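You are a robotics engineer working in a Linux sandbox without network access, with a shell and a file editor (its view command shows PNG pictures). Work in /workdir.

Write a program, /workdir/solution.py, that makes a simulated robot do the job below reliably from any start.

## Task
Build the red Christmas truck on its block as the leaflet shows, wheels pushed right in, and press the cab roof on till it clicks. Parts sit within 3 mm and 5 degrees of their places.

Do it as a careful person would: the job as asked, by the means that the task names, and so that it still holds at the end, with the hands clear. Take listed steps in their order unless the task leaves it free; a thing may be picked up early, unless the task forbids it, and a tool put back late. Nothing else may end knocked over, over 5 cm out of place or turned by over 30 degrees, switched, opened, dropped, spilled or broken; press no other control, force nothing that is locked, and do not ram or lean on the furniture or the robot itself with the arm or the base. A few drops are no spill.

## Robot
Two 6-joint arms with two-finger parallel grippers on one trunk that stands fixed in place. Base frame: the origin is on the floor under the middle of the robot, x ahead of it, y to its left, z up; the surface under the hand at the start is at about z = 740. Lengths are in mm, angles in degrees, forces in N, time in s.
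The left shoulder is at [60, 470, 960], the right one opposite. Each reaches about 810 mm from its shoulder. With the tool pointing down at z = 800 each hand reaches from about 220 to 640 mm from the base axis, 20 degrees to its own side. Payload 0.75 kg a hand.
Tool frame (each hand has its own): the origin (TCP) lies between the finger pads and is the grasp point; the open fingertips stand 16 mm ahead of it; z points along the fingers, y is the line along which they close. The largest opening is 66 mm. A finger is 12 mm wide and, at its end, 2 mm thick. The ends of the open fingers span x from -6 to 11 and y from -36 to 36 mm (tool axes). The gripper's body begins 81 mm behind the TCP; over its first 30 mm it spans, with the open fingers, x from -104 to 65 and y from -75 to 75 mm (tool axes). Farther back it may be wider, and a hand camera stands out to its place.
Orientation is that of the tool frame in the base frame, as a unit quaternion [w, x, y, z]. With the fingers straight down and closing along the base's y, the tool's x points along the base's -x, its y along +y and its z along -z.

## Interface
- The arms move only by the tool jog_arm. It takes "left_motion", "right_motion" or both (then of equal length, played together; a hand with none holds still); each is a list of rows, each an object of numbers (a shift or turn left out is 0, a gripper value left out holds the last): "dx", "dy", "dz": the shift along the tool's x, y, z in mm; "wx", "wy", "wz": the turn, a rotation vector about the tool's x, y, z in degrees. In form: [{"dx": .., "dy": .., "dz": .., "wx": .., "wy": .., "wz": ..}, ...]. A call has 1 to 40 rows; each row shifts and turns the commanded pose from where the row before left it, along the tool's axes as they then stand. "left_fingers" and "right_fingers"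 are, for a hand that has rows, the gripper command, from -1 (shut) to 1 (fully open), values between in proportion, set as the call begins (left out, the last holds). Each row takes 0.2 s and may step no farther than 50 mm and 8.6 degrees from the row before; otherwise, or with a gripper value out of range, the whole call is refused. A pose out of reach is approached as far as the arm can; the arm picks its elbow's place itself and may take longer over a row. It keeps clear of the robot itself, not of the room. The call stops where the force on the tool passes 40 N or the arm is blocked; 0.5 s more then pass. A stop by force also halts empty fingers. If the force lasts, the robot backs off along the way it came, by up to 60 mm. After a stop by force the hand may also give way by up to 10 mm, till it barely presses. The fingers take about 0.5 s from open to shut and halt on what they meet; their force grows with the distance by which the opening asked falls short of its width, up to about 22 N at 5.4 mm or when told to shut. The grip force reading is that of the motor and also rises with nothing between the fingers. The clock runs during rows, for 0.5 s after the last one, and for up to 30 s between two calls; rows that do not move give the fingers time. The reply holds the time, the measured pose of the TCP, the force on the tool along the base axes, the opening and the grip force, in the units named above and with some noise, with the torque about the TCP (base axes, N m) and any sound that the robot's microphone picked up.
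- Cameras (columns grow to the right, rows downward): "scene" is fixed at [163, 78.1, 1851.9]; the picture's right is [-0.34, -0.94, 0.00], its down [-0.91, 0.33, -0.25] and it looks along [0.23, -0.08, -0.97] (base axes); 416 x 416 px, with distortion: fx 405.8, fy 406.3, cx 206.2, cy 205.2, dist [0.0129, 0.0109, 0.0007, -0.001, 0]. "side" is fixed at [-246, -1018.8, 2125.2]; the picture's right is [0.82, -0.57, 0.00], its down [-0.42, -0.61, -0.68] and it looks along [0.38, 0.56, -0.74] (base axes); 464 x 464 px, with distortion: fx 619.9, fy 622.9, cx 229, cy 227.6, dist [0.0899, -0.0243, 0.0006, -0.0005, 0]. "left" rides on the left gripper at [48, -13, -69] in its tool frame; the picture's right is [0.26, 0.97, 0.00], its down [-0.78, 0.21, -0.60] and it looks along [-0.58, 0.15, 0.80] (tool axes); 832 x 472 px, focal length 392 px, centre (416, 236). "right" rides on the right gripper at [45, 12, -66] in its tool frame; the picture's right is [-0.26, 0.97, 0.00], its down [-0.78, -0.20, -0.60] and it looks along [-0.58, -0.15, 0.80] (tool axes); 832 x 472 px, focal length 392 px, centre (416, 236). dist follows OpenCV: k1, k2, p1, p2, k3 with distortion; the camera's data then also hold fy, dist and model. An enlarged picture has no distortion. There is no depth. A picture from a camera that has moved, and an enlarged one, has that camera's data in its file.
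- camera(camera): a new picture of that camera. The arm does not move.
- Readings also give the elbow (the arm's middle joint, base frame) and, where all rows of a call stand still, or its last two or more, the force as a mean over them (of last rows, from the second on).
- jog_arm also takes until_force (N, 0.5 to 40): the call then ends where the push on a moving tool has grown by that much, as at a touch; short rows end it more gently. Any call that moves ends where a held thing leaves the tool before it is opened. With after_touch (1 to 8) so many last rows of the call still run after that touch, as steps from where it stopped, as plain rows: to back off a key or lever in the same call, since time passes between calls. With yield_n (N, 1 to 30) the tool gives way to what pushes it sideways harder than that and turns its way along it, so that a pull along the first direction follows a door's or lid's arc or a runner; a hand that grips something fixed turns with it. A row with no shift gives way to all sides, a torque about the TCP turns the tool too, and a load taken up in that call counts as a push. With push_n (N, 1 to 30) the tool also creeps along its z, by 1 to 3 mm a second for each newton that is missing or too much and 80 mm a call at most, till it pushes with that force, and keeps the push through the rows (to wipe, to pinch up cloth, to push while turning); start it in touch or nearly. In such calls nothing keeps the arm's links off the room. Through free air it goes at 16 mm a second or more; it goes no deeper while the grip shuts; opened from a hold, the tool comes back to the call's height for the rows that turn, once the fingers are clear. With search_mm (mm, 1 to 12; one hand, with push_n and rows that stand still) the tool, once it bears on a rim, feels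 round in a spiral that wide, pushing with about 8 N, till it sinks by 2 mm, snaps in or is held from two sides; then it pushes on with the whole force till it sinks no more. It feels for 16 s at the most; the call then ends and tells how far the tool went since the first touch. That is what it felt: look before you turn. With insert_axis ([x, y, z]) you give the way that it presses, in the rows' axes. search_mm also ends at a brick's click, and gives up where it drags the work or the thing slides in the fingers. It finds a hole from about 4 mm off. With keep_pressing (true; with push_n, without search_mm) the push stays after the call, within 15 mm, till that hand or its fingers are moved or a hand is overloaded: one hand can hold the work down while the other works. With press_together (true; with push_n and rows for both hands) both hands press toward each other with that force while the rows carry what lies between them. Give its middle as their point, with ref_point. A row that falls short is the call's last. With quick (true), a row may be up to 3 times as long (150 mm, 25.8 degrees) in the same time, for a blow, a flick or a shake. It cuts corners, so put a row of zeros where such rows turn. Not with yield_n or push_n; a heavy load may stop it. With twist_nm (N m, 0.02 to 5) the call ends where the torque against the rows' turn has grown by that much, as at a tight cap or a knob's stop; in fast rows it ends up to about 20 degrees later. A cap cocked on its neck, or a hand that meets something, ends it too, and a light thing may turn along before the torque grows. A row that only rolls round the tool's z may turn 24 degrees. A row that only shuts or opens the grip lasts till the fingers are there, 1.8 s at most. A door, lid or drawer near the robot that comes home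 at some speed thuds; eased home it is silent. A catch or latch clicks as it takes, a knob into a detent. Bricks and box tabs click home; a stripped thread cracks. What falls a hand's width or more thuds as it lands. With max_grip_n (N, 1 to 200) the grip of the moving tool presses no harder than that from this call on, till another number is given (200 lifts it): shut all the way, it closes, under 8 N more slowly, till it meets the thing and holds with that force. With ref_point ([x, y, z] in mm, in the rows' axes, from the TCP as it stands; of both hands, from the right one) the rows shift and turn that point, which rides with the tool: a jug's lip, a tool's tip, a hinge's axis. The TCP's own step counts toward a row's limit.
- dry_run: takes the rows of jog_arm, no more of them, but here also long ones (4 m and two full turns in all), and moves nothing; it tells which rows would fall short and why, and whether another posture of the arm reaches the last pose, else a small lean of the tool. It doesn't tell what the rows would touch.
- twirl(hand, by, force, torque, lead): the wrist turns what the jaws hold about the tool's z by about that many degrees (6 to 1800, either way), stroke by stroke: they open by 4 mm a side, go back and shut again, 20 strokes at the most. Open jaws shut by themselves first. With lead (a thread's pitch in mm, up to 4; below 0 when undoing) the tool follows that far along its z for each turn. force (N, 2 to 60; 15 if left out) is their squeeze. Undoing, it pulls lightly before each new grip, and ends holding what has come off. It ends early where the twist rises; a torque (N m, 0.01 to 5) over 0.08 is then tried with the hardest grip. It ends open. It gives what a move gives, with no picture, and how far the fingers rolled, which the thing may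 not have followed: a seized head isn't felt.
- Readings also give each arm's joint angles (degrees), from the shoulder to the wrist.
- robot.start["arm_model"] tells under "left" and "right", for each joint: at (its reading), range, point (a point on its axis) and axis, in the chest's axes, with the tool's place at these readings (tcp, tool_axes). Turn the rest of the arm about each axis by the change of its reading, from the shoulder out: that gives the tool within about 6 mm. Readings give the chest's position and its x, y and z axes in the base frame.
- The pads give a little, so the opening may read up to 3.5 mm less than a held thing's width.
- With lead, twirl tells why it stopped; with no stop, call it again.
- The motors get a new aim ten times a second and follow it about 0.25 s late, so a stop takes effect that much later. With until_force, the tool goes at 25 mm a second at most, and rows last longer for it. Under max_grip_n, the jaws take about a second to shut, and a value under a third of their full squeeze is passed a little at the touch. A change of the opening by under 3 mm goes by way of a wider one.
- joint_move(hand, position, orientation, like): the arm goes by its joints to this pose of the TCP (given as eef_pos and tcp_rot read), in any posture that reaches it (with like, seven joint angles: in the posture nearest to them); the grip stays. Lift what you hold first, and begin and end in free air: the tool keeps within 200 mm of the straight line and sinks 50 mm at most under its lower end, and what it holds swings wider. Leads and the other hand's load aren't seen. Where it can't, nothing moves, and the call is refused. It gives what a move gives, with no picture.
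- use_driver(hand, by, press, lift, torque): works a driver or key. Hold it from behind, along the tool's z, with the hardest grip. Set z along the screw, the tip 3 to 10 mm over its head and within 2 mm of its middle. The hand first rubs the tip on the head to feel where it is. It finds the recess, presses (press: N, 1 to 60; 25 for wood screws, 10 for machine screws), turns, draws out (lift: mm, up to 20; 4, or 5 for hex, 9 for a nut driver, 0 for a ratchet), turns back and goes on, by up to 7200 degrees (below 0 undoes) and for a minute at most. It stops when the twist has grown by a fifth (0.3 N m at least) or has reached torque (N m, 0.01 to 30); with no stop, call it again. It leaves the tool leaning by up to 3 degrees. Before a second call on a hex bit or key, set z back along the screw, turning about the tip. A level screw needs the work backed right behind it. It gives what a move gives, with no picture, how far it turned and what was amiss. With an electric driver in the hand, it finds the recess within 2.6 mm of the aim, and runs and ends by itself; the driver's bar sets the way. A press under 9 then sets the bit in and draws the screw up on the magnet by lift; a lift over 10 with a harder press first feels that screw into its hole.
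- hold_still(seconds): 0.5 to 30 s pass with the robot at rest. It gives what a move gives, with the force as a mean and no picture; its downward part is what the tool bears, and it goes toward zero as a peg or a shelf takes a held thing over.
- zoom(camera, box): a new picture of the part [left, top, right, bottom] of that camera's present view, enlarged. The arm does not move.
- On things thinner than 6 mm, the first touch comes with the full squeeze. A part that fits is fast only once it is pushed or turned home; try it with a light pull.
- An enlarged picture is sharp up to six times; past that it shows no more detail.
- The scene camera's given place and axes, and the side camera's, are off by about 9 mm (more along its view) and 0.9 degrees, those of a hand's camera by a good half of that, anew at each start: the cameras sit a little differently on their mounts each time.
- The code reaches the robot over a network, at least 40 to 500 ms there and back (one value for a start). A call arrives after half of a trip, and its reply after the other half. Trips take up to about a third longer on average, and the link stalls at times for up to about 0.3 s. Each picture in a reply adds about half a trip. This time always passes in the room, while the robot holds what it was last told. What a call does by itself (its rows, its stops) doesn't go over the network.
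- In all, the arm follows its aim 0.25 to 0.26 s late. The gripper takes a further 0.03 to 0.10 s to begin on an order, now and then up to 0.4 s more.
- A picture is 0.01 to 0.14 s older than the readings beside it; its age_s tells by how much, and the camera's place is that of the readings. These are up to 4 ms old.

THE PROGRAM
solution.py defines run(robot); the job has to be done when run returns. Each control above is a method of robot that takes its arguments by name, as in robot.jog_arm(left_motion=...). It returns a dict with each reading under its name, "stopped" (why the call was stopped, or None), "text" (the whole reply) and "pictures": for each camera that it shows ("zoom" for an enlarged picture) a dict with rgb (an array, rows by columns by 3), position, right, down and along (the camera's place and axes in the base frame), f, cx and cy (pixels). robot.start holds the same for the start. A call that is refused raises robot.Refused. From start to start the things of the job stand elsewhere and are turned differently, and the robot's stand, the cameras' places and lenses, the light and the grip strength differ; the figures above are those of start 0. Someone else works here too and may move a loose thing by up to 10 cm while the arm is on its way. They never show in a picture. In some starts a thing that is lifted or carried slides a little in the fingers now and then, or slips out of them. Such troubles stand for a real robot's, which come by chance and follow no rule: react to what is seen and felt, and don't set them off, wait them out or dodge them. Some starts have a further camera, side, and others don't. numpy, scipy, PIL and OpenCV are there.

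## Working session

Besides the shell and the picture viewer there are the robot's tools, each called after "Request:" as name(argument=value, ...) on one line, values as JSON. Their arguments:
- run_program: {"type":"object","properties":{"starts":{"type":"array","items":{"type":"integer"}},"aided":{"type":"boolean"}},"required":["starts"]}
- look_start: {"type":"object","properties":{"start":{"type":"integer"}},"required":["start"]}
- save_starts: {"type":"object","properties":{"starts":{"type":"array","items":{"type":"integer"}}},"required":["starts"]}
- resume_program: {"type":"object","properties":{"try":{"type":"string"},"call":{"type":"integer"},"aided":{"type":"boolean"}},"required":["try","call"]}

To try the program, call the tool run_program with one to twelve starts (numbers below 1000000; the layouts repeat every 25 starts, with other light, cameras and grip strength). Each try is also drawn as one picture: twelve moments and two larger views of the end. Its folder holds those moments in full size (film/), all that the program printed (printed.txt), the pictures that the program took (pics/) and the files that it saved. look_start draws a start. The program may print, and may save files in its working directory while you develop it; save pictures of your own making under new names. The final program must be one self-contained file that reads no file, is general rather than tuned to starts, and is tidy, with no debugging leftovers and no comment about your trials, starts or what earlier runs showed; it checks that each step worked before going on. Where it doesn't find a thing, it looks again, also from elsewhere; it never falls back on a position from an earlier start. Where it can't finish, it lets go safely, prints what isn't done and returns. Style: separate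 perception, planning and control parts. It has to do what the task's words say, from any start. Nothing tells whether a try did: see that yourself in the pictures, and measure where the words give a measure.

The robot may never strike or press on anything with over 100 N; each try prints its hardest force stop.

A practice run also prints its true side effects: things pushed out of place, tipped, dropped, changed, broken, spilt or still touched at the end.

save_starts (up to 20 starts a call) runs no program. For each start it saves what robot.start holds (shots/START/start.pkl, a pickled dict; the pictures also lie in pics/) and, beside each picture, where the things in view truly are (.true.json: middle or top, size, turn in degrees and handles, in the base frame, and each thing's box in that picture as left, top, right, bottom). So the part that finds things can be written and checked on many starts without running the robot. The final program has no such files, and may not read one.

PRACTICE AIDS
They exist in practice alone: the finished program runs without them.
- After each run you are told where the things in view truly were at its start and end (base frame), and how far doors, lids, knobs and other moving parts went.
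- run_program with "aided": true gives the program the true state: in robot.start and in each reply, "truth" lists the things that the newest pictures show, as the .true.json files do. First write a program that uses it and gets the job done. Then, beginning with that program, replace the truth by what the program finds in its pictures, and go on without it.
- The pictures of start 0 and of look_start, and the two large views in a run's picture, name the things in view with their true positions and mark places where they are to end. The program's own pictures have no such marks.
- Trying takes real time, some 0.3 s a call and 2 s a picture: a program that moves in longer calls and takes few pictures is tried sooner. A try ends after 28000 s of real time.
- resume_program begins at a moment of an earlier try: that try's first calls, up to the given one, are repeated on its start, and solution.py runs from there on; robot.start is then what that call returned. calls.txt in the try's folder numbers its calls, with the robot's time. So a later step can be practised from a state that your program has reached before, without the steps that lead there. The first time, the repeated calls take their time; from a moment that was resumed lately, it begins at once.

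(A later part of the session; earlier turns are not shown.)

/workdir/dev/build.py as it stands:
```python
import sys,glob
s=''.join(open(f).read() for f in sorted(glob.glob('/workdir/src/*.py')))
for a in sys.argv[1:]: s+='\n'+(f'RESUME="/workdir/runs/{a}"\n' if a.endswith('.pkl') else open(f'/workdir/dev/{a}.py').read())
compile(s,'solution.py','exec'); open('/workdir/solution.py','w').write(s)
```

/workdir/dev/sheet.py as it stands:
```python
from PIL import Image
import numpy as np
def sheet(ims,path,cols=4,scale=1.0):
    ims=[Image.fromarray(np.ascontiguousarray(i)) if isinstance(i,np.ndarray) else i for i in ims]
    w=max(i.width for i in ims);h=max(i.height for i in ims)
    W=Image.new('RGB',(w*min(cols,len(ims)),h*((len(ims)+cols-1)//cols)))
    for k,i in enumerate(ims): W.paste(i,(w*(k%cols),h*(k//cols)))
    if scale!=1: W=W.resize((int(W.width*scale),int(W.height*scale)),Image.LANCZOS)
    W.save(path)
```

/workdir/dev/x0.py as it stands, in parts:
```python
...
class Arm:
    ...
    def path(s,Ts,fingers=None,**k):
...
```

```bash
cd /workdir; cat dev/show.py; grep -n "check cab\|check hood\|check roof\|check grille\|check tailgate" runs/039_start181/log.txt runs/039_start191/log.txt -B1 | cut -c1-120
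```

```text
import sys,glob,os
sys.path.insert(0,'/workdir/dev')
from sheet import sheet
from PIL import Image
if os.path.exists('/tmp/a.png'): os.remove('/tmp/a.png')
d=sys.argv[1]; sc=float(sys.argv[2]); ims=[Image.open(glob.glob(f'/workdir/runs/{d}/L{int(n):03}_*')[0]) for n in sys.argv[3:]]
sheet(ims,'/tmp/a.png',2 if sc>.55 else 3,sc)
runs/039_start181/log.txt-118- 566.1  L57 view b0.80 t0.4 c0.79/0.4 True 0.76/0.7 [ 0.2 0.3 0.3 -0. -0.2 -0.2]
runs/039_start181/log.txt:119: 566.1  misfit check cab [0.5 0.3 0.3]
--
runs/039_start181/log.txt-153- 697.3  L71 view b0.80 t0.2 c0.77/0.4 True 0.77/0.7 [ 0.6 -0. -0.5 0. -0.4 0.1]
runs/039_start181/log.txt:154: 697.3  misfit check hood [-0.2 0.5 0.4]
--
runs/039_start181/log.txt-171- 759.3  L78 view b0.79 t0.5 c0.80/0.4 True 0.83/0.9 [-0.1 0.2 0.6 0.3 -1.2 0.1]
runs/039_start181/log.txt:172: 759.3  misfit check roof [0.7 0.3 1.2]
--
runs/039_start181/log.txt-201- 882.0  L94 view b0.79 t0.2 c0.72/0.5 True 0.78/1.0 [ 0.5 -0.2 0.3 -0.4 -1.2 -0.3]
runs/039_start181/log.txt:202: 882.0  misfit check grille [1.6 0.1 1.3]
--
runs/039_start181/log.txt-257-1125.3  L119 view b0.83 t0.4 c0.71/0.4 True 0.76/2.5 [-0.4 0.1 -0.9 0.2 0.5 -0.3]
runs/039_start181/log.txt:258:1125.3  misfit check tailgate [0.6 0.2 0.6]
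--
runs/039_start181/log.txt-357-1599.5  L176 view b0.80 t0.5 c0.62/0.4 True 0.75/0.5 [ 0.3 -0. -0.1 0. -0.2 0.1]
runs/039_start181/log.txt:358:1599.5  misfit check hood [-0.1 0.6 0.7]
runs/039_start181/log.txt-359-1603.0  L177 view b0.78 t0.1 c0.53/0.4 True 0.79/0.5 [ 0. -0.1 0.1 -0. -0.3 -0. ]
runs/039_start181/log.txt:360:1603.0  misfit check roof [0.4 0.1 0.4]
runs/039_start181/log.txt-361-1606.5  L178 view b0.75 t0.3 c0.72/0.4 True 0.76/0.6 [-0.1 -0. -0. -0.1 -0. 0. ]
runs/039_start181/log.txt:362:1606.5  misfit check grille [1.2 0.3 0.8]
--
runs/039_start181/log.txt-366-1620.0  L181 view b0.80 t0.4 c0.73/0.4 True 0.48/0.8 [ 0.1 0. -0. 0.2 -0.1 0.4]
runs/039_start181/log.txt:367:1620.0  misfit check tailgate [-0. 1.3 2.8]
--
runs/039_start191/log.txt-110- 496.8  L54 view b0.82 t0.6 c0.81/0.4 True 0.81/0.6 [ 0.2 -0.3 0.1 -0.1 -0.2 -0.1]
runs/039_start191/log.txt:111: 496.8  misfit check cab [0.3 0.2 0.3]
--
runs/039_start191/log.txt-127- 556.8  L61 view b0.77 t1.0 c0.71/0.4 True 0.74/0.7 [ 0.4 -0.2 -0.4 -0.1 -0.4 0.2]
runs/039_start191/log.txt:128: 556.8  misfit check hood [-0.4 0.4 0.5]
--
runs/039_start191/log.txt-144- 615.6  L68 view b0.83 t0.8 c0.79/0.4 True 0.85/0.9 [ 0. 0.2 -0.3 0.4 -0.7 0.6]
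runs/039_start191/log.txt:145: 615.6  misfit check roof [0.4 0.1 1. ]
--
runs/039_start191/log.txt-163- 686.7  L78 view b0.71 t0.1 c0.74/0.4 True 0.76/1.0 [-0.1 -0.4 -0. -0.1 -0.4 -0.3]
runs/039_start191/log.txt:164: 686.7  misfit check grille [1.4 0.4 0.5]
--
runs/039_start191/log.txt-214- 902.9  L102 view b0.80 t0.3 c0.65/0.4 True 0.75/2.5 [ 0. -0.1 -1.8 -0.6 -0.4 -0.2]
runs/039_start191/log.txt:215: 902.9  misfit check tailgate [0.3 0.2 0.8]
--
runs/039_start191/log.txt-344-1462.6  L174 view b0.81 t0.5 c0.70/0.4 True 0.80/0.5 [ 0.4 0.1 0. -0.1 -0.2 -0.1]
runs/039_start191/log.txt:345:1462.6  misfit check hood [-0.1 0.7 0.3]
runs/039_start191/log.txt-346-1465.9  L175 view b0.81 t0.3 c0.67/0.4 True 0.83/0.5 [ 0. -0.1 0.1 -0. -0.2 -0. ]
runs/039_start191/log.txt:347:1465.9  misfit check roof [0.4 0.1 0.5]
runs/039_start191/log.txt-348-1469.3  L176 view b0.78 t0.3 c0.74/0.4 True 0.85/0.6 [-0. 0.1 -0. -0. 0. -0. ]
runs/039_start191/log.txt:349:1469.3  misfit check grille [0.6 0.5 0.2]
--
runs/039_start191/log.txt-352-1479.4  L178 view b0.82 t0.2 c0.73/0.4 True 0.54/0.7 [ 0. 0. -0. 0. 0.1 0.2]
runs/039_start191/log.txt:353:1479.4  misfit check tailgate [0.1 0.3 0.4]
```

```bash
cd /workdir; python - <<'EOF'
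import sys,glob
sys.path.insert(0,'dev')
from sheet import sheet
from PIL import Image
ims=[Image.open(glob.glob(f'runs/{d}/L{n:03}_*')[0]) for d,n in (('039_start181',176),('039_start191',174),('039_start181',178),('039_start191',176))]
sheet(ims,'/tmp/a.png',2,0.8)
EOF
```

```text
(no output)
```

View /tmp/a.png

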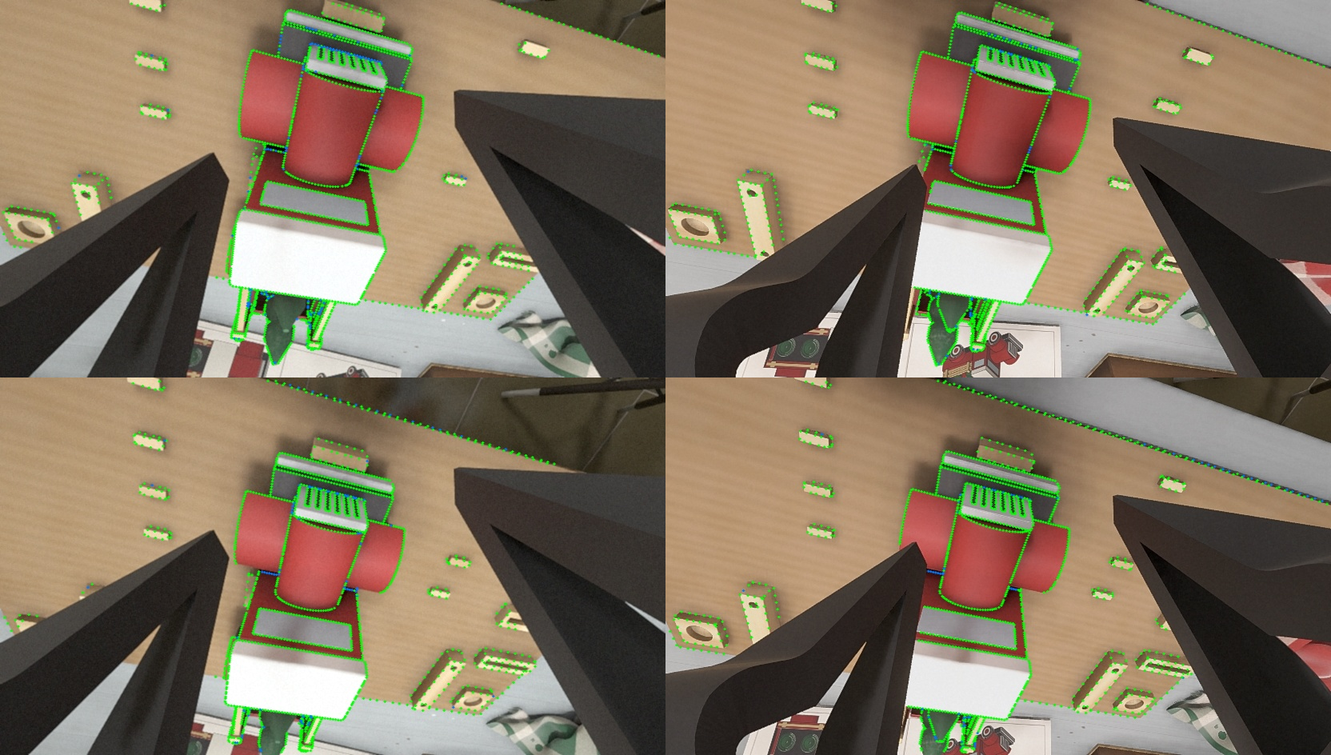

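```bash
cd /workdir; free -m | head -2; python dev/build.py hook; cmp solution.py runs/039_start197/solution.py && echo same
```

```text
               total        used        free      shared  buff/cache   available
Mem:            3984         332        3691          13         170        3652
same
```

Request:
run_program(starts=[172,187,194,195,222,193,192,188,199])

```text
start 172: the program ran to its end; ended at 822 s after 459 calls; force stops 0; side effects: none; picture: runs/040_start172/film.png
truly, at the start (base frame, mm): truck wheel middle [290.0, 174.0, 771.0], turned 180.0 degrees; truck wheel middle [370.0, 174.0, 771.0], turned 180.0 degrees; bed side middle [542.0, 213.0, 766.0], turned -172.0 degrees; stake rail middle [599.0, 86.0, 771.0], turned 89.0 degrees; little fir tree middle [422.0, 234.0, 799.0], turned 13.0 degrees; truck wheel middle [259.0, -123.0, 771.0], turned 109.0 degrees; truck wheel middle [388.0, -90.0, 771.0], turned -88.0 degrees; bed side middle [567.0, -50.0, 766.0], turned 33.0 degrees; stake rail middle [514.0, -275.0, 752.0], turned -6.0 degrees; little fir tree middle [298.0, -185.0, 799.0], turned -3.0 degrees; truck hood middle [310.0, 286.0, 768.0], turned 0.0 degrees; truck cab middle [378.0, -219.0, 789.0], turned -103.0 degrees; radiator grille middle [400.0, 295.0, 773.0], turned 0.0 degrees; tailgate middle [470.0, 310.0, 773.0], turned 0.0 degrees; cab roof middle [259.0, -274.0, 753.0], turned 178.0 degrees; truck chassis middle [422.0, 50.0, 781.0], turned 0.0 degrees
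truly, at the end (base frame, mm): truck wheel middle [498.0, 85.0, 775.0], turned 179.0 degrees; truck wheel middle [345.0, 92.0, 775.0], turned 178.0 degrees; bed side middle [542.0, 213.0, 766.0], turned -172.0 degrees; stake rail middle [599.0, 86.0, 771.0], turned 89.0 degrees; little fir tree middle [422.0, 234.0, 799.0], turned 13.0 degrees; truck wheel middle [495.0, 8.0, 775.0], turned -3.0 degrees; truck wheel middle [341.0, 15.0, 775.0], turned -2.0 degrees; bed side middle [567.0, -50.0, 766.0], turned 33.0 degrees; stake rail middle [514.0, -275.0, 752.0], turned -6.0 degrees; little fir tree middle [298.0, -185.0, 799.0], turned -3.0 degrees; truck hood middle [343.0, 53.0, 804.0], turned -3.0 degrees; truck cab middle [408.0, 51.0, 825.0], turned 177.0 degrees; radiator grille middle [400.0, 295.0, 773.0], turned 0.0 degrees; tailgate middle [470.0, 310.0, 773.0], turned 0.0 degrees; cab roof middle [230.0, -273.0, 752.0], turned 172.0 degrees; cross panel middle [397.0, -765.0, 804.0], turned -90.0 degrees
At the roof: the right arm was stopped: stopped in row 10 (right hand): the held thing left the tool; the commanded pose is now the measured one.
At the roof: no roof can be brought to its place.
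At the roof: no roof can be brought to its place.
At the roof: no roof can be brought to its place.
At the roof: no roof can be brought to its place.
At the roof: no roof can be brought to its place.
At the roof: no roof can be brought to its place.
At the roof: no roof can be brought to its place.
At the roof: no roof can be brought to its place.
At the roof: no roof can be brought to its place.
At the roof: no roof can be brought to its place.
At the roof: no roof can be brought to its place.
At the roof: no roof can be brought to its place.
At the roof: no roof can be brought to its place.
Not done: roof, grille, left bed side, right bed side, tailgate, rear tree, front tree, left stake rail, right stake rail.

start 187: the program ran to its end; ended at 611 s after 316 calls; force stops 0; side effects: none; picture: runs/040_start187/film.png
truly, at the start (base frame, mm): truck wheel middle [268.0, 175.0, 771.0], turned -15.0 degrees; truck wheel middle [431.0, 178.0, 771.0], turned 20.0 degrees; bed side middle [521.0, 166.0, 766.0], turned -124.0 degrees; stake rail middle [606.0, 100.0, 762.0], turned -91.0 degrees; little fir tree middle [520.0, 346.0, 799.0], turned -83.0 degrees; truck wheel middle [238.0, -70.0, 762.0], turned -82.0 degrees; truck wheel middle [370.0, -74.0, 771.0], turned 0.0 degrees; bed side middle [474.0, -70.0, 766.0], turned 137.0 degrees; stake rail middle [578.0, -70.0, 771.0], turned 99.0 degrees; little fir tree middle [556.0, -247.0, 799.0], turned -10.0 degrees; truck hood middle [318.0, 302.0, 768.0], turned -44.0 degrees; truck cab middle [431.0, -233.0, 789.0], turned -55.0 degrees; radiator grille middle [400.0, 295.0, 773.0], turned 0.0 degrees; tailgate middle [470.0, 310.0, 773.0], turned 0.0 degrees; cab roof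 middle [290.0, -190.0, 756.0], turned 0.0 degrees; truck chassis middle [422.0, 50.0, 781.0], turned 0.0 degrees
truly, at the end (base frame, mm): truck wheel middle [342.0, 88.0, 775.0], turned -180.0 degrees; truck wheel middle [347.0, 128.0, 763.0], turned 80.0 degrees; bed side middle [335.0, 231.0, 766.0], turned 30.0 degrees; stake rail middle [606.0, 100.0, 762.0], turned -91.0 degrees; little fir tree middle [520.0, 346.0, 799.0], turned -83.0 degrees; truck wheel middle [497.0, 13.0, 775.0], turned 2.0 degrees; truck wheel middle [343.0, 11.0, 775.0], turned 0.0 degrees; bed side middle [474.0, -70.0, 766.0], turned 137.0 degrees; stake rail middle [578.0, -70.0, 771.0], turned 99.0 degrees; little fir tree middle [556.0, -247.0, 799.0], turned -10.0 degrees; truck hood middle [318.0, 302.0, 768.0], turned -44.0 degrees; truck cab middle [431.0, -233.0, 789.0], turned -55.0 degrees; radiator grille middle [400.0, 295.0, 773.0], turned 0.0 degrees; tailgate middle [470.0, 310.0, 773.0], turned 0.0 degrees; cab roof middle [290.0, -190.0, 756.0], turned 0.0 degrees; cross panel middle [397.0, -765.0, 804.0], turned -90.0 degrees
At the rear left wheel: the wheel is no longer where it was.
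At the rear left wheel: no wheel can be brought to its place.
At the rear left wheel: no wheel can be brought to its place.
At the rear left wheel: no wheel can be brought to its place.
At the rear left wheel: no wheel can be brought to its place.
At the rear left wheel: no wheel can be brought to its place.
At the rear left wheel: no wheel can be brought to its place.
At the rear left wheel: no wheel can be brought to its place.
At the rear left wheel: no wheel can be brought to its place.
At the rear left wheel: no wheel can be brought to its place.
At the rear left wheel: no wheel can be brought to its place.
At the rear left wheel: no wheel can be brought to its place.
At the rear left wheel: no wheel can be brought to its place.
Not done: rear left wheel, cab, hood, roof, grille, left bed side, right bed side, tailgate, rear tree, front tree, left stake rail, right stake rail.

start 194: the program ran to its end; ended at 2098 s after 847 calls; force stops 0; side effects: none; picture: runs/040_start194/film.png
truly, at the start (base frame, mm): truck wheel middle [390.0, 124.0, 771.0], turned 180.0 degrees; truck wheel middle [454.0, 114.0, 771.0], turned 45.0 degrees; bed side middle [586.0, 146.0, 766.0], turned 0.0 degrees; stake rail middle [625.0, 195.0, 775.0], turned 0.0 degrees; little fir tree middle [712.0, 273.0, 790.0], turned 72.0 degrees; truck wheel middle [390.0, -124.0, 771.0], turned 0.0 degrees; truck wheel middle [498.0, -146.0, 771.0], turned -14.0 degrees; bed side middle [637.0, -141.0, 766.0], turned 157.0 degrees; stake rail middle [740.0, -317.0, 753.0], turned 136.0 degrees; little fir tree middle [618.0, -294.0, 799.0], turned 47.0 degrees; truck hood middle [410.0, 236.0, 768.0], turned 0.0 degrees; truck cab middle [508.0, -283.0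, 789.0], turned 147.0 degrees; radiator grille middle [500.0, 245.0, 773.0], turned 0.0 degrees; tailgate middle [570.0, 260.0, 773.0], turned 0.0 degrees; cab roof middle [377.0, -209.0, 756.0], turned 20.0 degrees; truck chassis middle [522.0, 0.0, 781.0], turned 0.0 degrees
truly, at the end (base frame, mm): truck wheel middle [590.0, 41.0, 775.0], turned -177.0 degrees; truck wheel middle [436.0, 35.0, 775.0], turned -177.0 degrees; bed side middle [590.0, 45.0, 802.0], turned -178.0 degrees; stake rail middle [590.0, 37.0, 827.0], turned 2.0 degrees; little fir tree middle [565.0, 1.0, 826.0], turned 1.0 degrees; truck wheel middle [593.0, -36.0, 775.0], turned 1.0 degrees; truck wheel middle [439.0, -41.0, 775.0], turned 2.0 degrees; bed side middle [593.0, -40.0, 802.0], turned 2.0 degrees; stake rail middle [592.0, -32.0, 827.0], turned -178.0 degrees; little fir tree middle [617.0, 3.0, 826.0], turned 3.0 degrees; truck hood middle [438.0, -3.0, 804.0], turned 2.0 degrees; truck cab middle [502.0, 0.0, 825.0], turned -178.0 degrees; radiator grille middle [398.0, -4.0, 797.0], turned 2.0 degrees; tailgate middle [641.0, 4.0, 797.0], turned 2.0 degrees; cab roof middle [502.0, 0.0, 864.0], turned -178.0 degrees; red napkin middle [476.0, 475.0, 756.0], its own corners [[455.0, 574.0, 741.0], [383.0, 467.0, 745.0], [444.0, 380.0, 769.0], [577.0, 513.0, 741.0]], 35% lying open
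At the roof: the right arm was stopped: stopped in row 13 (right hand): the held thing left the tool; the commanded pose is now the measured one.
At the roof: the roof lies otherwise than it seemed.
At the grille: the grille is held so that it won't go in.
At the hood: the hood doesn't sit right.
The truck is built.

start 195: the program ran to its end; ended at 1987 s after 807 calls; force stops 0; side effects: none; picture: runs/040_start195/film.png
truly, at the start (base frame, mm): truck wheel middle [340.0, 174.0, 771.0], turned -180.0 degrees; truck wheel middle [441.0, 142.0, 772.0], turned 98.0 degrees; bed side middle [464.0, -20.0, 766.0], turned 0.0 degrees; stake rail middle [636.0, 301.0, 771.0], turned 104.0 degrees; little fir tree middle [648.0, 34.0, 799.0], turned -49.0 degrees; truck wheel middle [340.0, -74.0, 771.0], turned 0.0 degrees; truck wheel middle [420.0, -74.0, 771.0], turned 0.0 degrees; bed side middle [599.0, -73.0, 766.0], turned -174.0 degrees; stake rail middle [531.0, -169.0, 771.0], turned 121.0 degrees; little fir tree middle [748.0, -239.0, 757.0], turned 102.0 degrees; truck hood middle [326.0, 272.0, 768.0], turned 174.0 degrees; truck cab middle [430.0, -190.0, 789.0], turned 0.0 degrees; radiator grille middle [450.0, 295.0, 773.0], turned 0.0 degrees; tailgate middle [520.0, 310.0, 773.0], turned 0.0 degrees; cab roof middle [318.0, -153.0, 756.0], turned -123.0 degrees; truck chassis middle [472.0, 50.0, 781.0], turned 0.0 degrees
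truly, at the end (base frame, mm): truck wheel middle [545.0, 89.0, 775.0], turned -179.0 degrees; truck wheel middle [391.0, 91.0, 775.0], turned 176.0 degrees; bed side middle [543.0, 7.0, 802.0], turned -1.0 degrees; stake rail middle [545.0, 84.0, 827.0], turned -1.0 degrees; little fir tree middle [570.0, 49.0, 826.0], turned 0.0 degrees; truck wheel middle [544.0, 11.0, 775.0], turned -1.0 degrees; truck wheel middle [389.0, 14.0, 775.0], turned -1.0 degrees; bed side middle [545.0, 92.0, 802.0], turned 179.0 degrees; stake rail middle [543.0, 15.0, 827.0], turned 178.0 degrees; little fir tree middle [518.0, 50.0, 826.0], turned -98.0 degrees; truck hood middle [391.0, 52.0, 804.0], turned -1.0 degrees; truck cab middle [455.0, 51.0, 825.0], turned -1.0 degrees; radiator grille middle [350.0, 53.0, 797.0], turned -1.0 degrees; tailgate middle [594.0, 49.0, 797.0], turned -1.0 degrees; cab roof middle [455.0, 51.0, 864.0], turned 179.0 degrees; cross panel middle [447.0, -765.0, 804.0], turned -90.0 degrees
At the front left wheel: the wheel is no longer where it was.
The truck is built.

start 222: the program ran to its end; ended at 1498 s after 627 calls; force stops 0; side effects: none; picture: runs/040_start222/film.png
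truly, at the start (base frame, mm): truck wheel middle [290.0, 174.0, 771.0], turned 180.0 degrees; truck wheel middle [370.0, 174.0, 771.0], turned 180.0 degrees; bed side middle [542.0, 213.0, 766.0], turned -172.0 degrees; stake rail middle [599.0, 86.0, 771.0], turned 89.0 degrees; little fir tree middle [422.0, 234.0, 799.0], turned 13.0 degrees; truck wheel middle [259.0, -123.0, 771.0], turned 109.0 degrees; truck wheel middle [388.0, -90.0, 771.0], turned -88.0 degrees; bed side middle [567.0, -50.0, 766.0], turned 33.0 degrees; stake rail middle [514.0, -275.0, 752.0], turned -6.0 degrees; little fir tree middle [298.0, -185.0, 799.0], turned -3.0 degrees; truck hood middle [310.0, 286.0, 768.0], turned 0.0 degrees; truck cab middle [378.0, -219.0, 789.0], turned -103.0 degrees; radiator grille middle [400.0, 295.0, 773.0], turned 0.0 degrees; tailgate middle [470.0, 310.0, 773.0], turned 0.0 degrees; cab roof middle [259.0, -274.0, 753.0], turned 178.0 degrees; truck chassis middle [422.0, 50.0, 781.0], turned 0.0 degrees
truly, at the end (base frame, mm): truck wheel middle [499.0, 85.0, 775.0], turned 177.0 degrees; truck wheel middle [345.0, 92.0, 775.0], turned 178.0 degrees; bed side middle [499.0, 90.0, 802.0], turned 178.0 degrees; stake rail middle [498.0, 81.0, 827.0], turned 178.0 degrees; little fir tree middle [523.0, 45.0, 826.0], turned -117.0 degrees; truck wheel middle [496.0, 8.0, 775.0], turned -3.0 degrees; truck wheel middle [342.0, 15.0, 775.0], turned -2.0 degrees; bed side middle [495.0, 4.0, 802.0], turned -3.0 degrees; stake rail middle [496.0, 12.0, 827.0], turned 177.0 degrees; little fir tree middle [471.0, 48.0, 826.0], turned -24.0 degrees; truck hood middle [343.0, 53.0, 804.0], turned 177.0 degrees; truck cab middle [408.0, 51.0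, 825.0], turned -3.0 degrees; radiator grille middle [303.0, 55.0, 797.0], turned -2.0 degrees; tailgate middle [547.0, 45.0, 797.0], turned -3.0 degrees; cab roof middle [408.0, 51.0, 864.0], turned -3.0 degrees; cross panel middle [397.0, -765.0, 804.0], turned -90.0 degrees
The truck is built.

start 193: the program ran to its end; ended at 1468 s after 659 calls; force stops 0; side effects: none; picture: runs/040_start193/film.png
truly, at the start (base frame, mm): truck wheel middle [320.0, 243.0, 771.0], turned 0.0 degrees; truck wheel middle [435.0, 147.0, 771.0], turned 51.0 degrees; bed side middle [623.0, 21.0, 755.0], turned -96.0 degrees; stake rail middle [568.0, 172.0, 771.0], turned 97.0 degrees; little fir tree middle [644.0, 345.0, 790.0], turned -153.0 degrees; truck wheel middle [303.0, -117.0, 771.0], turned 172.0 degrees; truck wheel middle [372.0, -98.0, 771.0], turned -36.0 degrees; bed side middle [459.0, -69.0, 766.0], turned -125.0 degrees; stake rail middle [636.0, -263.0, 762.0], turned 55.0 degrees; little fir tree middle [555.0, -295.0, 790.0], turned 41.0 degrees; truck hood middle [305.0, 336.0, 768.0], turned 112.0 degrees; truck cab middle [442.0, -225.0, 789.0], turned 126.0 degrees; radiator grille middle [400.0, 295.0, 773.0], turned 0.0 degrees; tailgate middle [470.0, 310.0, 773.0], turned 0.0 degrees; cab roof middle [262.0, -219.0, 756.0], turned -33.0 degrees; plywood divider middle [410.0, -300.0, 768.0], turned 0.0 degrees
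truly, at the end (base frame, mm): truck wheel middle [343.0, 87.0, 775.0], turned -180.0 degrees; truck wheel middle [497.0, 88.0, 775.0], turned -179.0 degrees; bed side middle [497.0, 6.0, 802.0], turned 0.0 degrees; stake rail middle [497.0, 84.0, 827.0], turned -180.0 degrees; little fir tree middle [523.0, 49.0, 826.0], turned 165.0 degrees; truck wheel middle [497.0, 10.0, 775.0], turned -1.0 degrees; truck wheel middle [343.0, 10.0, 775.0], turned 1.0 degrees; bed side middle [497.0, 92.0, 802.0], turned -180.0 degrees; stake rail middle [497.0, 14.0, 827.0], turned 0.0 degrees; little fir tree middle [471.0, 49.0, 826.0], turned -156.0 degrees; truck hood middle [343.0, 49.0, 804.0], turned 0.0 degrees; truck cab middle [408.0, 49.0, 825.0], turned -1.0 degrees; radiator grille middle [303.0, 49.0, 797.0], turned 0.0 degrees; tailgate middle [547.0, 50.0, 797.0], turned 0.0 degrees; cab roof middle [408.0, 49.0, 864.0], turned 180.0 degrees; cross panel middle [397.0, -765.0, 804.0], turned -90.0 degrees
The truck is built.

start 192: the program ran to its end; ended at 2161 s after 861 calls; force stops 0; side effects: none; picture: runs/040_start192/film.png
truly, at the start (base frame, mm): truck wheel middle [340.0, 224.0, 771.0], turned 180.0 degrees; truck wheel middle [400.0, 213.0, 771.0], turned 91.0 degrees; bed side middle [550.0, 230.0, 766.0], turned -180.0 degrees; stake rail middle [579.0, 347.0, 771.0], turned -50.0 degrees; little fir tree middle [642.0, 180.0, 799.0], turned -78.0 degrees; truck wheel middle [353.0, -41.0, 771.0], turned -120.0 degrees; truck wheel middle [420.0, -24.0, 771.0], turned 0.0 degrees; bed side middle [503.0, -25.0, 766.0], turned -78.0 degrees; stake rail middle [653.0, -52.0, 755.0], turned 94.0 degrees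; little fir tree middle [622.0, -305.0, 757.0], turned 10.0 degrees; truck hood middle [350.0, 360.0, 768.0], turned -137.0 degrees; truck cab middle [471.0, -186.0, 789.0], turned -16.0 degrees; radiator grille middle [450.0, 345.0, 773.0], turned 0.0 degrees; tailgate middle [520.0, 360.0, 773.0], turned 0.0 degrees; cab roof middle [319.0, -152.0, 756.0], turned -42.0 degrees; truck chassis middle [472.0, 100.0, 781.0], turned 0.0 degrees
truly, at the end (base frame, mm): truck wheel middle [541.0, 138.0, 775.0], turned -180.0 degrees; truck wheel middle [387.0, 138.0, 775.0], turned -180.0 degrees; bed side middle [541.0, 142.0, 802.0], turned 180.0 degrees; stake rail middle [540.0, 134.0, 827.0], turned 0.0 degrees; little fir tree middle [567.0, 99.0, 826.0], turned 86.0 degrees; truck wheel middle [387.0, 61.0, 775.0], turned 0.0 degrees; truck wheel middle [541.0, 61.0, 775.0], turned 0.0 degrees; bed side middle [540.0, 56.0, 802.0], turned 0.0 degrees; stake rail middle [540.0, 64.0, 827.0], turned 0.0 degrees; little fir tree middle [515.0, 99.0, 826.0], turned 59.0 degrees; truck hood middle [387.0, 100.0, 804.0], turned 1.0 degrees; truck cab middle [452.0, 99.0, 825.0], turned 0.0 degrees; radiator grille middle [347.0, 100.0, 797.0], turned 0.0 degrees; tailgate middle [591.0, 99.0, 797.0], turned 0.0 degrees; cab roof middle [452.0, 99.0, 864.0], turned 180.0 degrees; cross panel middle [447.0, -715.0, 804.0], turned -90.0 degrees
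At the rear right wheel: the fingers missed the stake rail.
At the rear right wheel: the stake rail lies otherwise than it seemed.
At the left stake rail: the stake rail lies otherwise than it seemed.
The truck is built.

start 188: the program ran to its end; ended at 1718 s after 740 calls; force stops 0; side effects: none; picture: runs/040_start188/film.png
truly, at the start (base frame, mm): truck wheel middle [359.0, 44.0, 771.0], turned 173.0 degrees; truck wheel middle [490.0, 42.0, 771.0], turned 59.0 degrees; bed side middle [600.0, 80.0, 766.0], turned 180.0 degrees; stake rail middle [535.0, 126.0, 771.0], turned -13.0 degrees; little fir tree middle [676.0, 252.0, 799.0], turned -154.0 degrees; truck wheel middle [373.0, -185.0, 771.0], turned 75.0 degrees; truck wheel middle [517.0, -202.0, 771.0], turned 12.0 degrees; bed side middle [661.0, -155.0, 766.0], turned 6.0 degrees; stake rail middle [670.0, -228.0, 768.0], turned 32.0 degrees; little fir tree middle [549.0, -266.0, 799.0], turned 119.0 degrees; truck hood middle [391.0, 170.0, 768.0], turned -2.0 degrees; truck cab middle [471.0, -309.0, 789.0], turned -177.0 degrees; radiator grille middle [500.0, 195.0, 773.0], turned 0.0 degrees; tailgate middle [570.0, 210.0, 773.0], turned 0.0 degrees; cab roof middle [390.0, -290.0, 756.0], turned 0.0 degrees; truck chassis middle [522.0, -50.0, 781.0], turned 0.0 degrees
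truly, at the end (base frame, mm): truck wheel middle [434.0, -13.0, 775.0], turned -180.0 degrees; truck wheel middle [588.0, -11.0, 775.0], turned -179.0 degrees; bed side middle [588.0, -7.0, 802.0], turned -179.0 degrees; stake rail middle [588.0, -15.0, 827.0], turned 1.0 degrees; little fir tree middle [563.0, -50.0, 826.0], turned 178.0 degrees; truck wheel middle [589.0, -88.0, 775.0], turned 1.0 degrees; truck wheel middle [435.0, -90.0, 775.0], turned 1.0 degrees; bed side middle [589.0, -92.0, 802.0], turned 1.0 degrees; stake rail middle [588.0, -84.0, 827.0], turned 1.0 degrees; little fir tree middle [614.0, -50.0, 826.0], turned 146.0 degrees; truck hood middle [435.0, -51.0, 804.0], turned -179.0 degrees; truck cab middle [499.0, -51.0, 825.0], turned 0.0 degrees; radiator grille middle [395.0, -52.0, 797.0], turned 1.0 degrees; tailgate middle [638.0, -49.0, 797.0], turned 1.0 degrees; cab roof middle [499.0, -51.0, 864.0], turned 1.0 degrees; red napkin middle [476.0, 425.0, 756.0], its own corners [[455.0, 524.0, 741.0], [383.0, 417.0, 745.0], [444.0, 330.0, 769.0], [577.0, 463.0, 741.0]], 35% lying open
At the rear left wheel: the fingers met something on the way to the wheel.
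The truck is built.

start 199: the program ran to its end; ended at 1058 s after 603 calls; force stops 0; side effects: none; picture: runs/040_start199/film.png
truly, at the start (base frame, mm): truck wheel middle [335.0, 117.0, 771.0], turned 13.0 degrees; truck wheel middle [435.0, 104.0, 771.0], turned -34.0 degrees; bed side middle [614.0, 156.0, 766.0], turned -178.0 degrees; stake rail middle [675.0, 321.0, 749.0], turned 1.0 degrees; little fir tree middle [575.0, 290.0, 799.0], turned 143.0 degrees; truck wheel middle [340.0, -124.0, 771.0], turned 0.0 degrees; truck wheel middle [428.0, -104.0, 771.0], turned -109.0 degrees; bed side middle [550.0, -130.0, 766.0], turned 0.0 degrees; stake rail middle [529.0, -263.0, 771.0], turned 118.0 degrees; little fir tree middle [649.0, -334.0, 790.0], turned -160.0 degrees; truck hood middle [360.0, 236.0, 768.0], turned 0.0 degrees; truck cab middle [454.0, -202.0, 789.0], turned 179.0 degrees; radiator grille middle [450.0, 245.0, 773.0], turned 0.0 degrees; tailgate middle [520.0, 260.0, 773.0], turned 0.0 degrees; cab roof middle [315.0, -228.0, 756.0], turned 48.0 degrees; truck chassis middle [472.0, 0.0, 781.0], turned 0.0 degrees
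truly, at the end (base frame, mm): truck wheel middle [390.0, 40.0, 775.0], turned 178.0 degrees; truck wheel middle [544.0, 36.0, 775.0], turned 178.0 degrees; bed side middle [611.0, 156.0, 766.0], turned -178.0 degrees; stake rail middle [689.0, 324.0, 746.0], turned 6.0 degrees; little fir tree middle [571.0, 290.0, 799.0], turned 142.0 degrees; truck wheel middle [541.0, -41.0, 775.0], turned -3.0 degrees; truck wheel middle [388.0, -37.0, 775.0], turned -2.0 degrees; bed side middle [547.0, -130.0, 766.0], turned 0.0 degrees; stake rail middle [542.0, -255.0, 762.0], turned 123.0 degrees; little fir tree middle [649.0, -334.0, 790.0], turned -160.0 degrees; truck hood middle [385.0, 101.0, 770.0], turned 129.0 degrees; truck cab middle [454.0, 0.0, 825.0], turned 178.0 degrees; radiator grille middle [446.0, 245.0, 773.0], turned 0.0 degrees; tailgate middle [516.0, 260.0, 773.0], turned 0.0 degrees; cab roof middle [312.0, -228.0, 756.0], turned 48.0 degrees; cross panel middle [447.0, -815.0, 804.0], turned -90.0 degrees
At the front left wheel: the wheel is no longer where it was.
At the hood: the left arm was stopped: stopped in row 15 (left hand): the held thing left the tool; the commanded pose is now the measured one.
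At the hood: no hood can be brought to its place.
At the hood: no hood can be brought to its place.
At the hood: no hood can be brought to its place.
At the hood: no hood can be brought to its place.
At the hood: no hood can be brought to its place.
At the hood: no hood can be brought to its place.
At the hood: no hood can be brought to its place.
At the hood: no hood can be brought to its place.
At the hood: no hood can be brought to its place.
At the hood: no hood can be brought to its place.
At the hood: no hood can be brought to its place.
At the hood: no hood can be brought to its place.
At the hood: no hood can be brought to its place.
Not done: hood, roof, grille, left bed side, right bed side, tailgate, rear tree, front tree, left stake rail, right stake rail.
```

```bash
cd /workdir; for s in 172 187 199; do echo == $s; n=$(grep -n "MISHAP no " runs/040_start$s/log.txt | head -1 | cut -d: -f1); sed -n "$((n-22)),$((n+8))p" runs/040_start$s/log.txt | cut -c1-210; done
```

```text
== 172
 464.0  land [-0. 0.3 -0.7 0.2 0.1 -0.7]
 467.2  creep True [-0.1 -0.1 0.6]
 470.7  creep True [ 0.1 -0.3 1.3]
 470.7  peck True
 470.7  L55 watch b0.76 t0.2 c0.61/0.4 True 0.72/0.5 [ 0.1 0. 0.2 -0. -0.3 0. ]
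 479.1  L56 view b0.78 t0.1 c0.76/0.4 True 0.79/0.6 [ 0.7 -0.1 -0.2 0.2 -0.4 -0. ]
 479.1  misfit check hood [-0.2 0.5 0.5]
 479.1 CK 228
 490.1  L57 inspect b0.72 t0.3 c0.68/0.4 
 493.0  L58 inspect b0.76 t0.4 c0.68/0.5 
 493.0 INSPECT L60 2s roof [-166. -324. 5.] up[-0. -0.2 1. ] 0.72 -> roof [-166. -325. 6.] up[-0. -0.1 1. ] 0.74
 493.0 == roof 0.1s roof [-166. -325. 6.] cost 11 r w57 tilt15 gaze23 skew0 spare18 at[0. 0. 8.] short0/0
 498.8  L61 pick b0.81 t0.2 c0.00/0.5 True 0.83/0.9 [-0.4 -0.4 -0.8 0.2 -0.3 0. ]
 501.4  L62 pick b0.78 t0.1 c0.00/0.5 True 0.79/0.7 [ 0.3 -0.1 -0.3 -0.2 -0.4 -0.1]
 508.8  grip 58.9 [ 0.5 -0.6 0.3]
 511.2  L63 watch b0.82 t0.4 c0.00/0.5 True 0.81/0.6 [-1.3 0.5 0.1 0.1 10.8 2.2]
 514.2  TEXT ['heard: thud', 'stopped in row 10 (right hand): the held thing left the tool; the commanded pose is now the measured one']
 514.2 MISHAP the right arm was stopped: stopped in row 10 (right hand): the held thing left the tool; the commanded pose is now the measured one
 515.4 CK 245
 520.8 BENCH [-0.2 -0.1 0. ] [ 0. 0. -0.] [-0.2 -0.1 0. ]
 520.8 SURVEY L64 4s lost [] new ['roof [-196. -323. 7.] up[ 0. -0. 1.] 0.77'] lacks []
 520.8 == roof 0.5s None
 520.8 MISHAP no roof can be brought to its place
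 520.8 CK 257
 520.8 BENCH [-0. -0. 0.] [ 0. 0. -0.] [-0.2 -0.1 0. ]
 520.8 SURVEY L65 1s lost [] new [] lacks []
 538.2  L66 inspect b0.75 t0.3 c0.67/1.1 
 541.3  L67 inspect b0.78 t0.3 c0.00/1.1 
 541.3 INSPECT L69 1s roof [-195. -324. 4.] up[0.2 0. 1. ] 0.82 -> roof [-195. -324. 4.] up[0.2 0. 1. ] 0.81
 541.3 == roof 0.5s None
 541.3 MISHAP no roof can be brought to its place
== 187
 253.1  L31 view b0.80 t0.1 c0.76/0.3 True 0.73/1.6 [ 0.3 -0. -0.3 2.1 -0.1 0. ]
 253.1  misfit check rear right wheel [0. 0.3 2.1]
 253.1 CK 118
 253.1 == rear left wheel 0.7s bed side [ 97. 116. 17.] cost 6 l w14 tilt0 gaze36 skew0 spare33 at[ 0. 0. 30.]
 265.6  L32 pick b0.80 t0.2 c0.00/0.3 True 0.77/0.9 [ 0. -0.1 -0. -0.4 -0.1 0.2]
 268.6  L33 pick b0.74 t0.2 c0.00/0.3 True 0.73/0.6 [ 0.1 0.1 0. 0.2 0.4 -0.1]
 275.1  grip 13.2 [-0. 0.8 -0.2]
 277.5  L34 watch b0.70 t0.1 c0.00/0.3 True 0.78/0.5 [-0.2 0.6 0.2 1.3 0. -0.2]
 287.7  L35 watch b0.73 t0.2 c0.69/0.4 True 0.83/0.5 [-0. -0. 0. -0.1 0. 0. ]
 291.7  creep True [0.1 0.4 0.5]
 295.6  L36 put_down b0.74 t0.4 c0.68/0.4 True 0.79/0.9 [-0.2 0.6 -0.1 0.4 -0.2 0.2]
 295.6 CK 136
 295.6 == rear left wheel 0.1s wheel [ 6. 127. 22.] cost 4 l w46 tilt10 gaze26 skew0 spare18 at[ 0. -8. -3.] short2/0
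 301.1  L37 pick b0.82 t0.6 c0.72/0.4 False 0.00/1.2 [ 0. 0. 0. -0. 0. -0.]
 301.1 MISHAP the wheel is no longer where it was
 304.0 CK 139
 309.2 BENCH [-0.1 0.2 0. ] [ 0. 0. -0.] [-0.1 0.2 0. ]
 309.2 SURVEY L38 1s lost [] new ['wheel? [-78. 79. 14.] up[-0.7 -0.6 0.2] 0.68'] lacks []
 319.0  L39 inspect b0.77 t0.1 c0.76/0.4 
 323.6  L40 inspect b0.81 t0.4 c0.74/0.3 
 323.6 INSPECT L42 2s wheel [-78. 78. 14.] up[-0.7 -0.6 0.2] 0.74 -> wheel [-78. 78. 14.] up[-0.8 -0.6 0.1] 0.72
 323.6 == rear left wheel 1.1s None
 323.6 MISHAP no wheel can be brought to its place
 330.4 CK 153
 335.3 BENCH [ 0. -0.3 0. ] [0. 0. 0.1] [-0.1 -0. 0. ]
 335.3 SURVEY L43 1s lost [] new [] lacks []
 344.5  L44 inspect b0.76 t0.3 c0.76/0.4 
 349.2  L45 inspect b0.81 t0.2 c0.74/0.3 
 349.2 INSPECT L47 2s wheel [-78. 78. 14.] up[-0.8 -0.6 0.1] 0.74 -> wheel [-78. 78. 14.] up[-0.8 -0.6 0.1] 0.71
 349.2 == rear left wheel 1.0s None
 349.2 MISHAP no wheel can be brought to its place
== 199
 585.9  creep True [-0.3 0.4 0.6]
 588.9  creep True [0.2 0.6 1.7]
 588.9  peck True
 588.9  L68 watch b0.78 t0.2 c0.69/0.4 True 0.76/0.6 [-0.2 0.3 0.3 0. -0.2 -0.1]
 588.9  L69 watch b0.82 t0.3 c0.83/0.4 
 604.2  L70 view b0.81 t0.3 c0.81/0.4 True 0.79/0.7 [ 0.2 -0.1 0.1 -0. -0.2 -0.6]
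 604.2  misfit check cab [0.4 0.1 0.6]
 604.2 CK 305
 604.2 == hood 0.1s hood [-115. 236. 18.] cost 1 l w50 tilt0 gaze36 skew0 spare25 at[-28. 0. 19.] short0/0
 615.6  L71 pick b0.78 t0.5 c0.00/0.4 True 0.77/0.5 [ 0.5 -0.1 -0. -0.4 -0.2 -0.1]
 618.0  L72 pick b0.78 t0.2 c0.00/0.4 True 0.75/0.5 [-0. 0.1 0.1 0.1 -0.1 0. ]
 623.0  grip 49.7 [ 0.9 -0.2 -0.1]
 625.4  L73 watch b0.71 t0.3 c0.00/0.4 True 0.76/0.5 [-0.3 0. -0. -0.1 -0. -0.3]
 629.3  TEXT ['stopped in row 15 (left hand): the held thing left the tool; the commanded pose is now the measured one']
 629.3 MISHAP the left arm was stopped: stopped in row 15 (left hand): the held thing left the tool; the commanded pose is now the measured one
 633.8 CK 319
 639.7 BENCH [ 0.4 -0. 0. ] [ 0. 0. -0.1] [48.3 0.1 0. ]
 639.7 SURVEY L74 2s lost [] new ['hood? [-85. 102. 19.] up[-0. -0.1 -1. ] 0.73'] lacks []
 649.6  L75 inspect b0.77 t0.6 c0.71/0.4 
 654.6  L76 inspect b0.74 t0.7 c0.71/0.4 
 654.6 INSPECT L78 4s hood [-86. 101. 21.] up[-0.1 -0.2 -1. ] 0.68 -> hood [-86. 101. 21.] up[-0.1 -0.2 -1. ] 0.70
 654.6 == hood 0.5s None
 654.6 MISHAP no hood can be brought to its place
 661.6 CK 337
 667.1 BENCH [-0.3 0. 0. ] [0. 0. 0.1] [47.9 0.2 0. ]
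 667.1 SURVEY L79 1s lost [] new [] lacks []
 676.8  L80 inspect b0.74 t0.3 c0.72/0.5 
 681.8  L81 inspect b0.77 t0.3 c0.69/0.4 
 681.8 INSPECT L83 4s hood [-86. 101. 21.] up[-0.1 -0.2 -1. ] 0.73 -> hood [-86. 101. 21.] up[ 0.1 0.2 -1. ] 0.70
 681.8 == hood 0.6s None
 681.8 MISHAP no hood can be brought to its place
```

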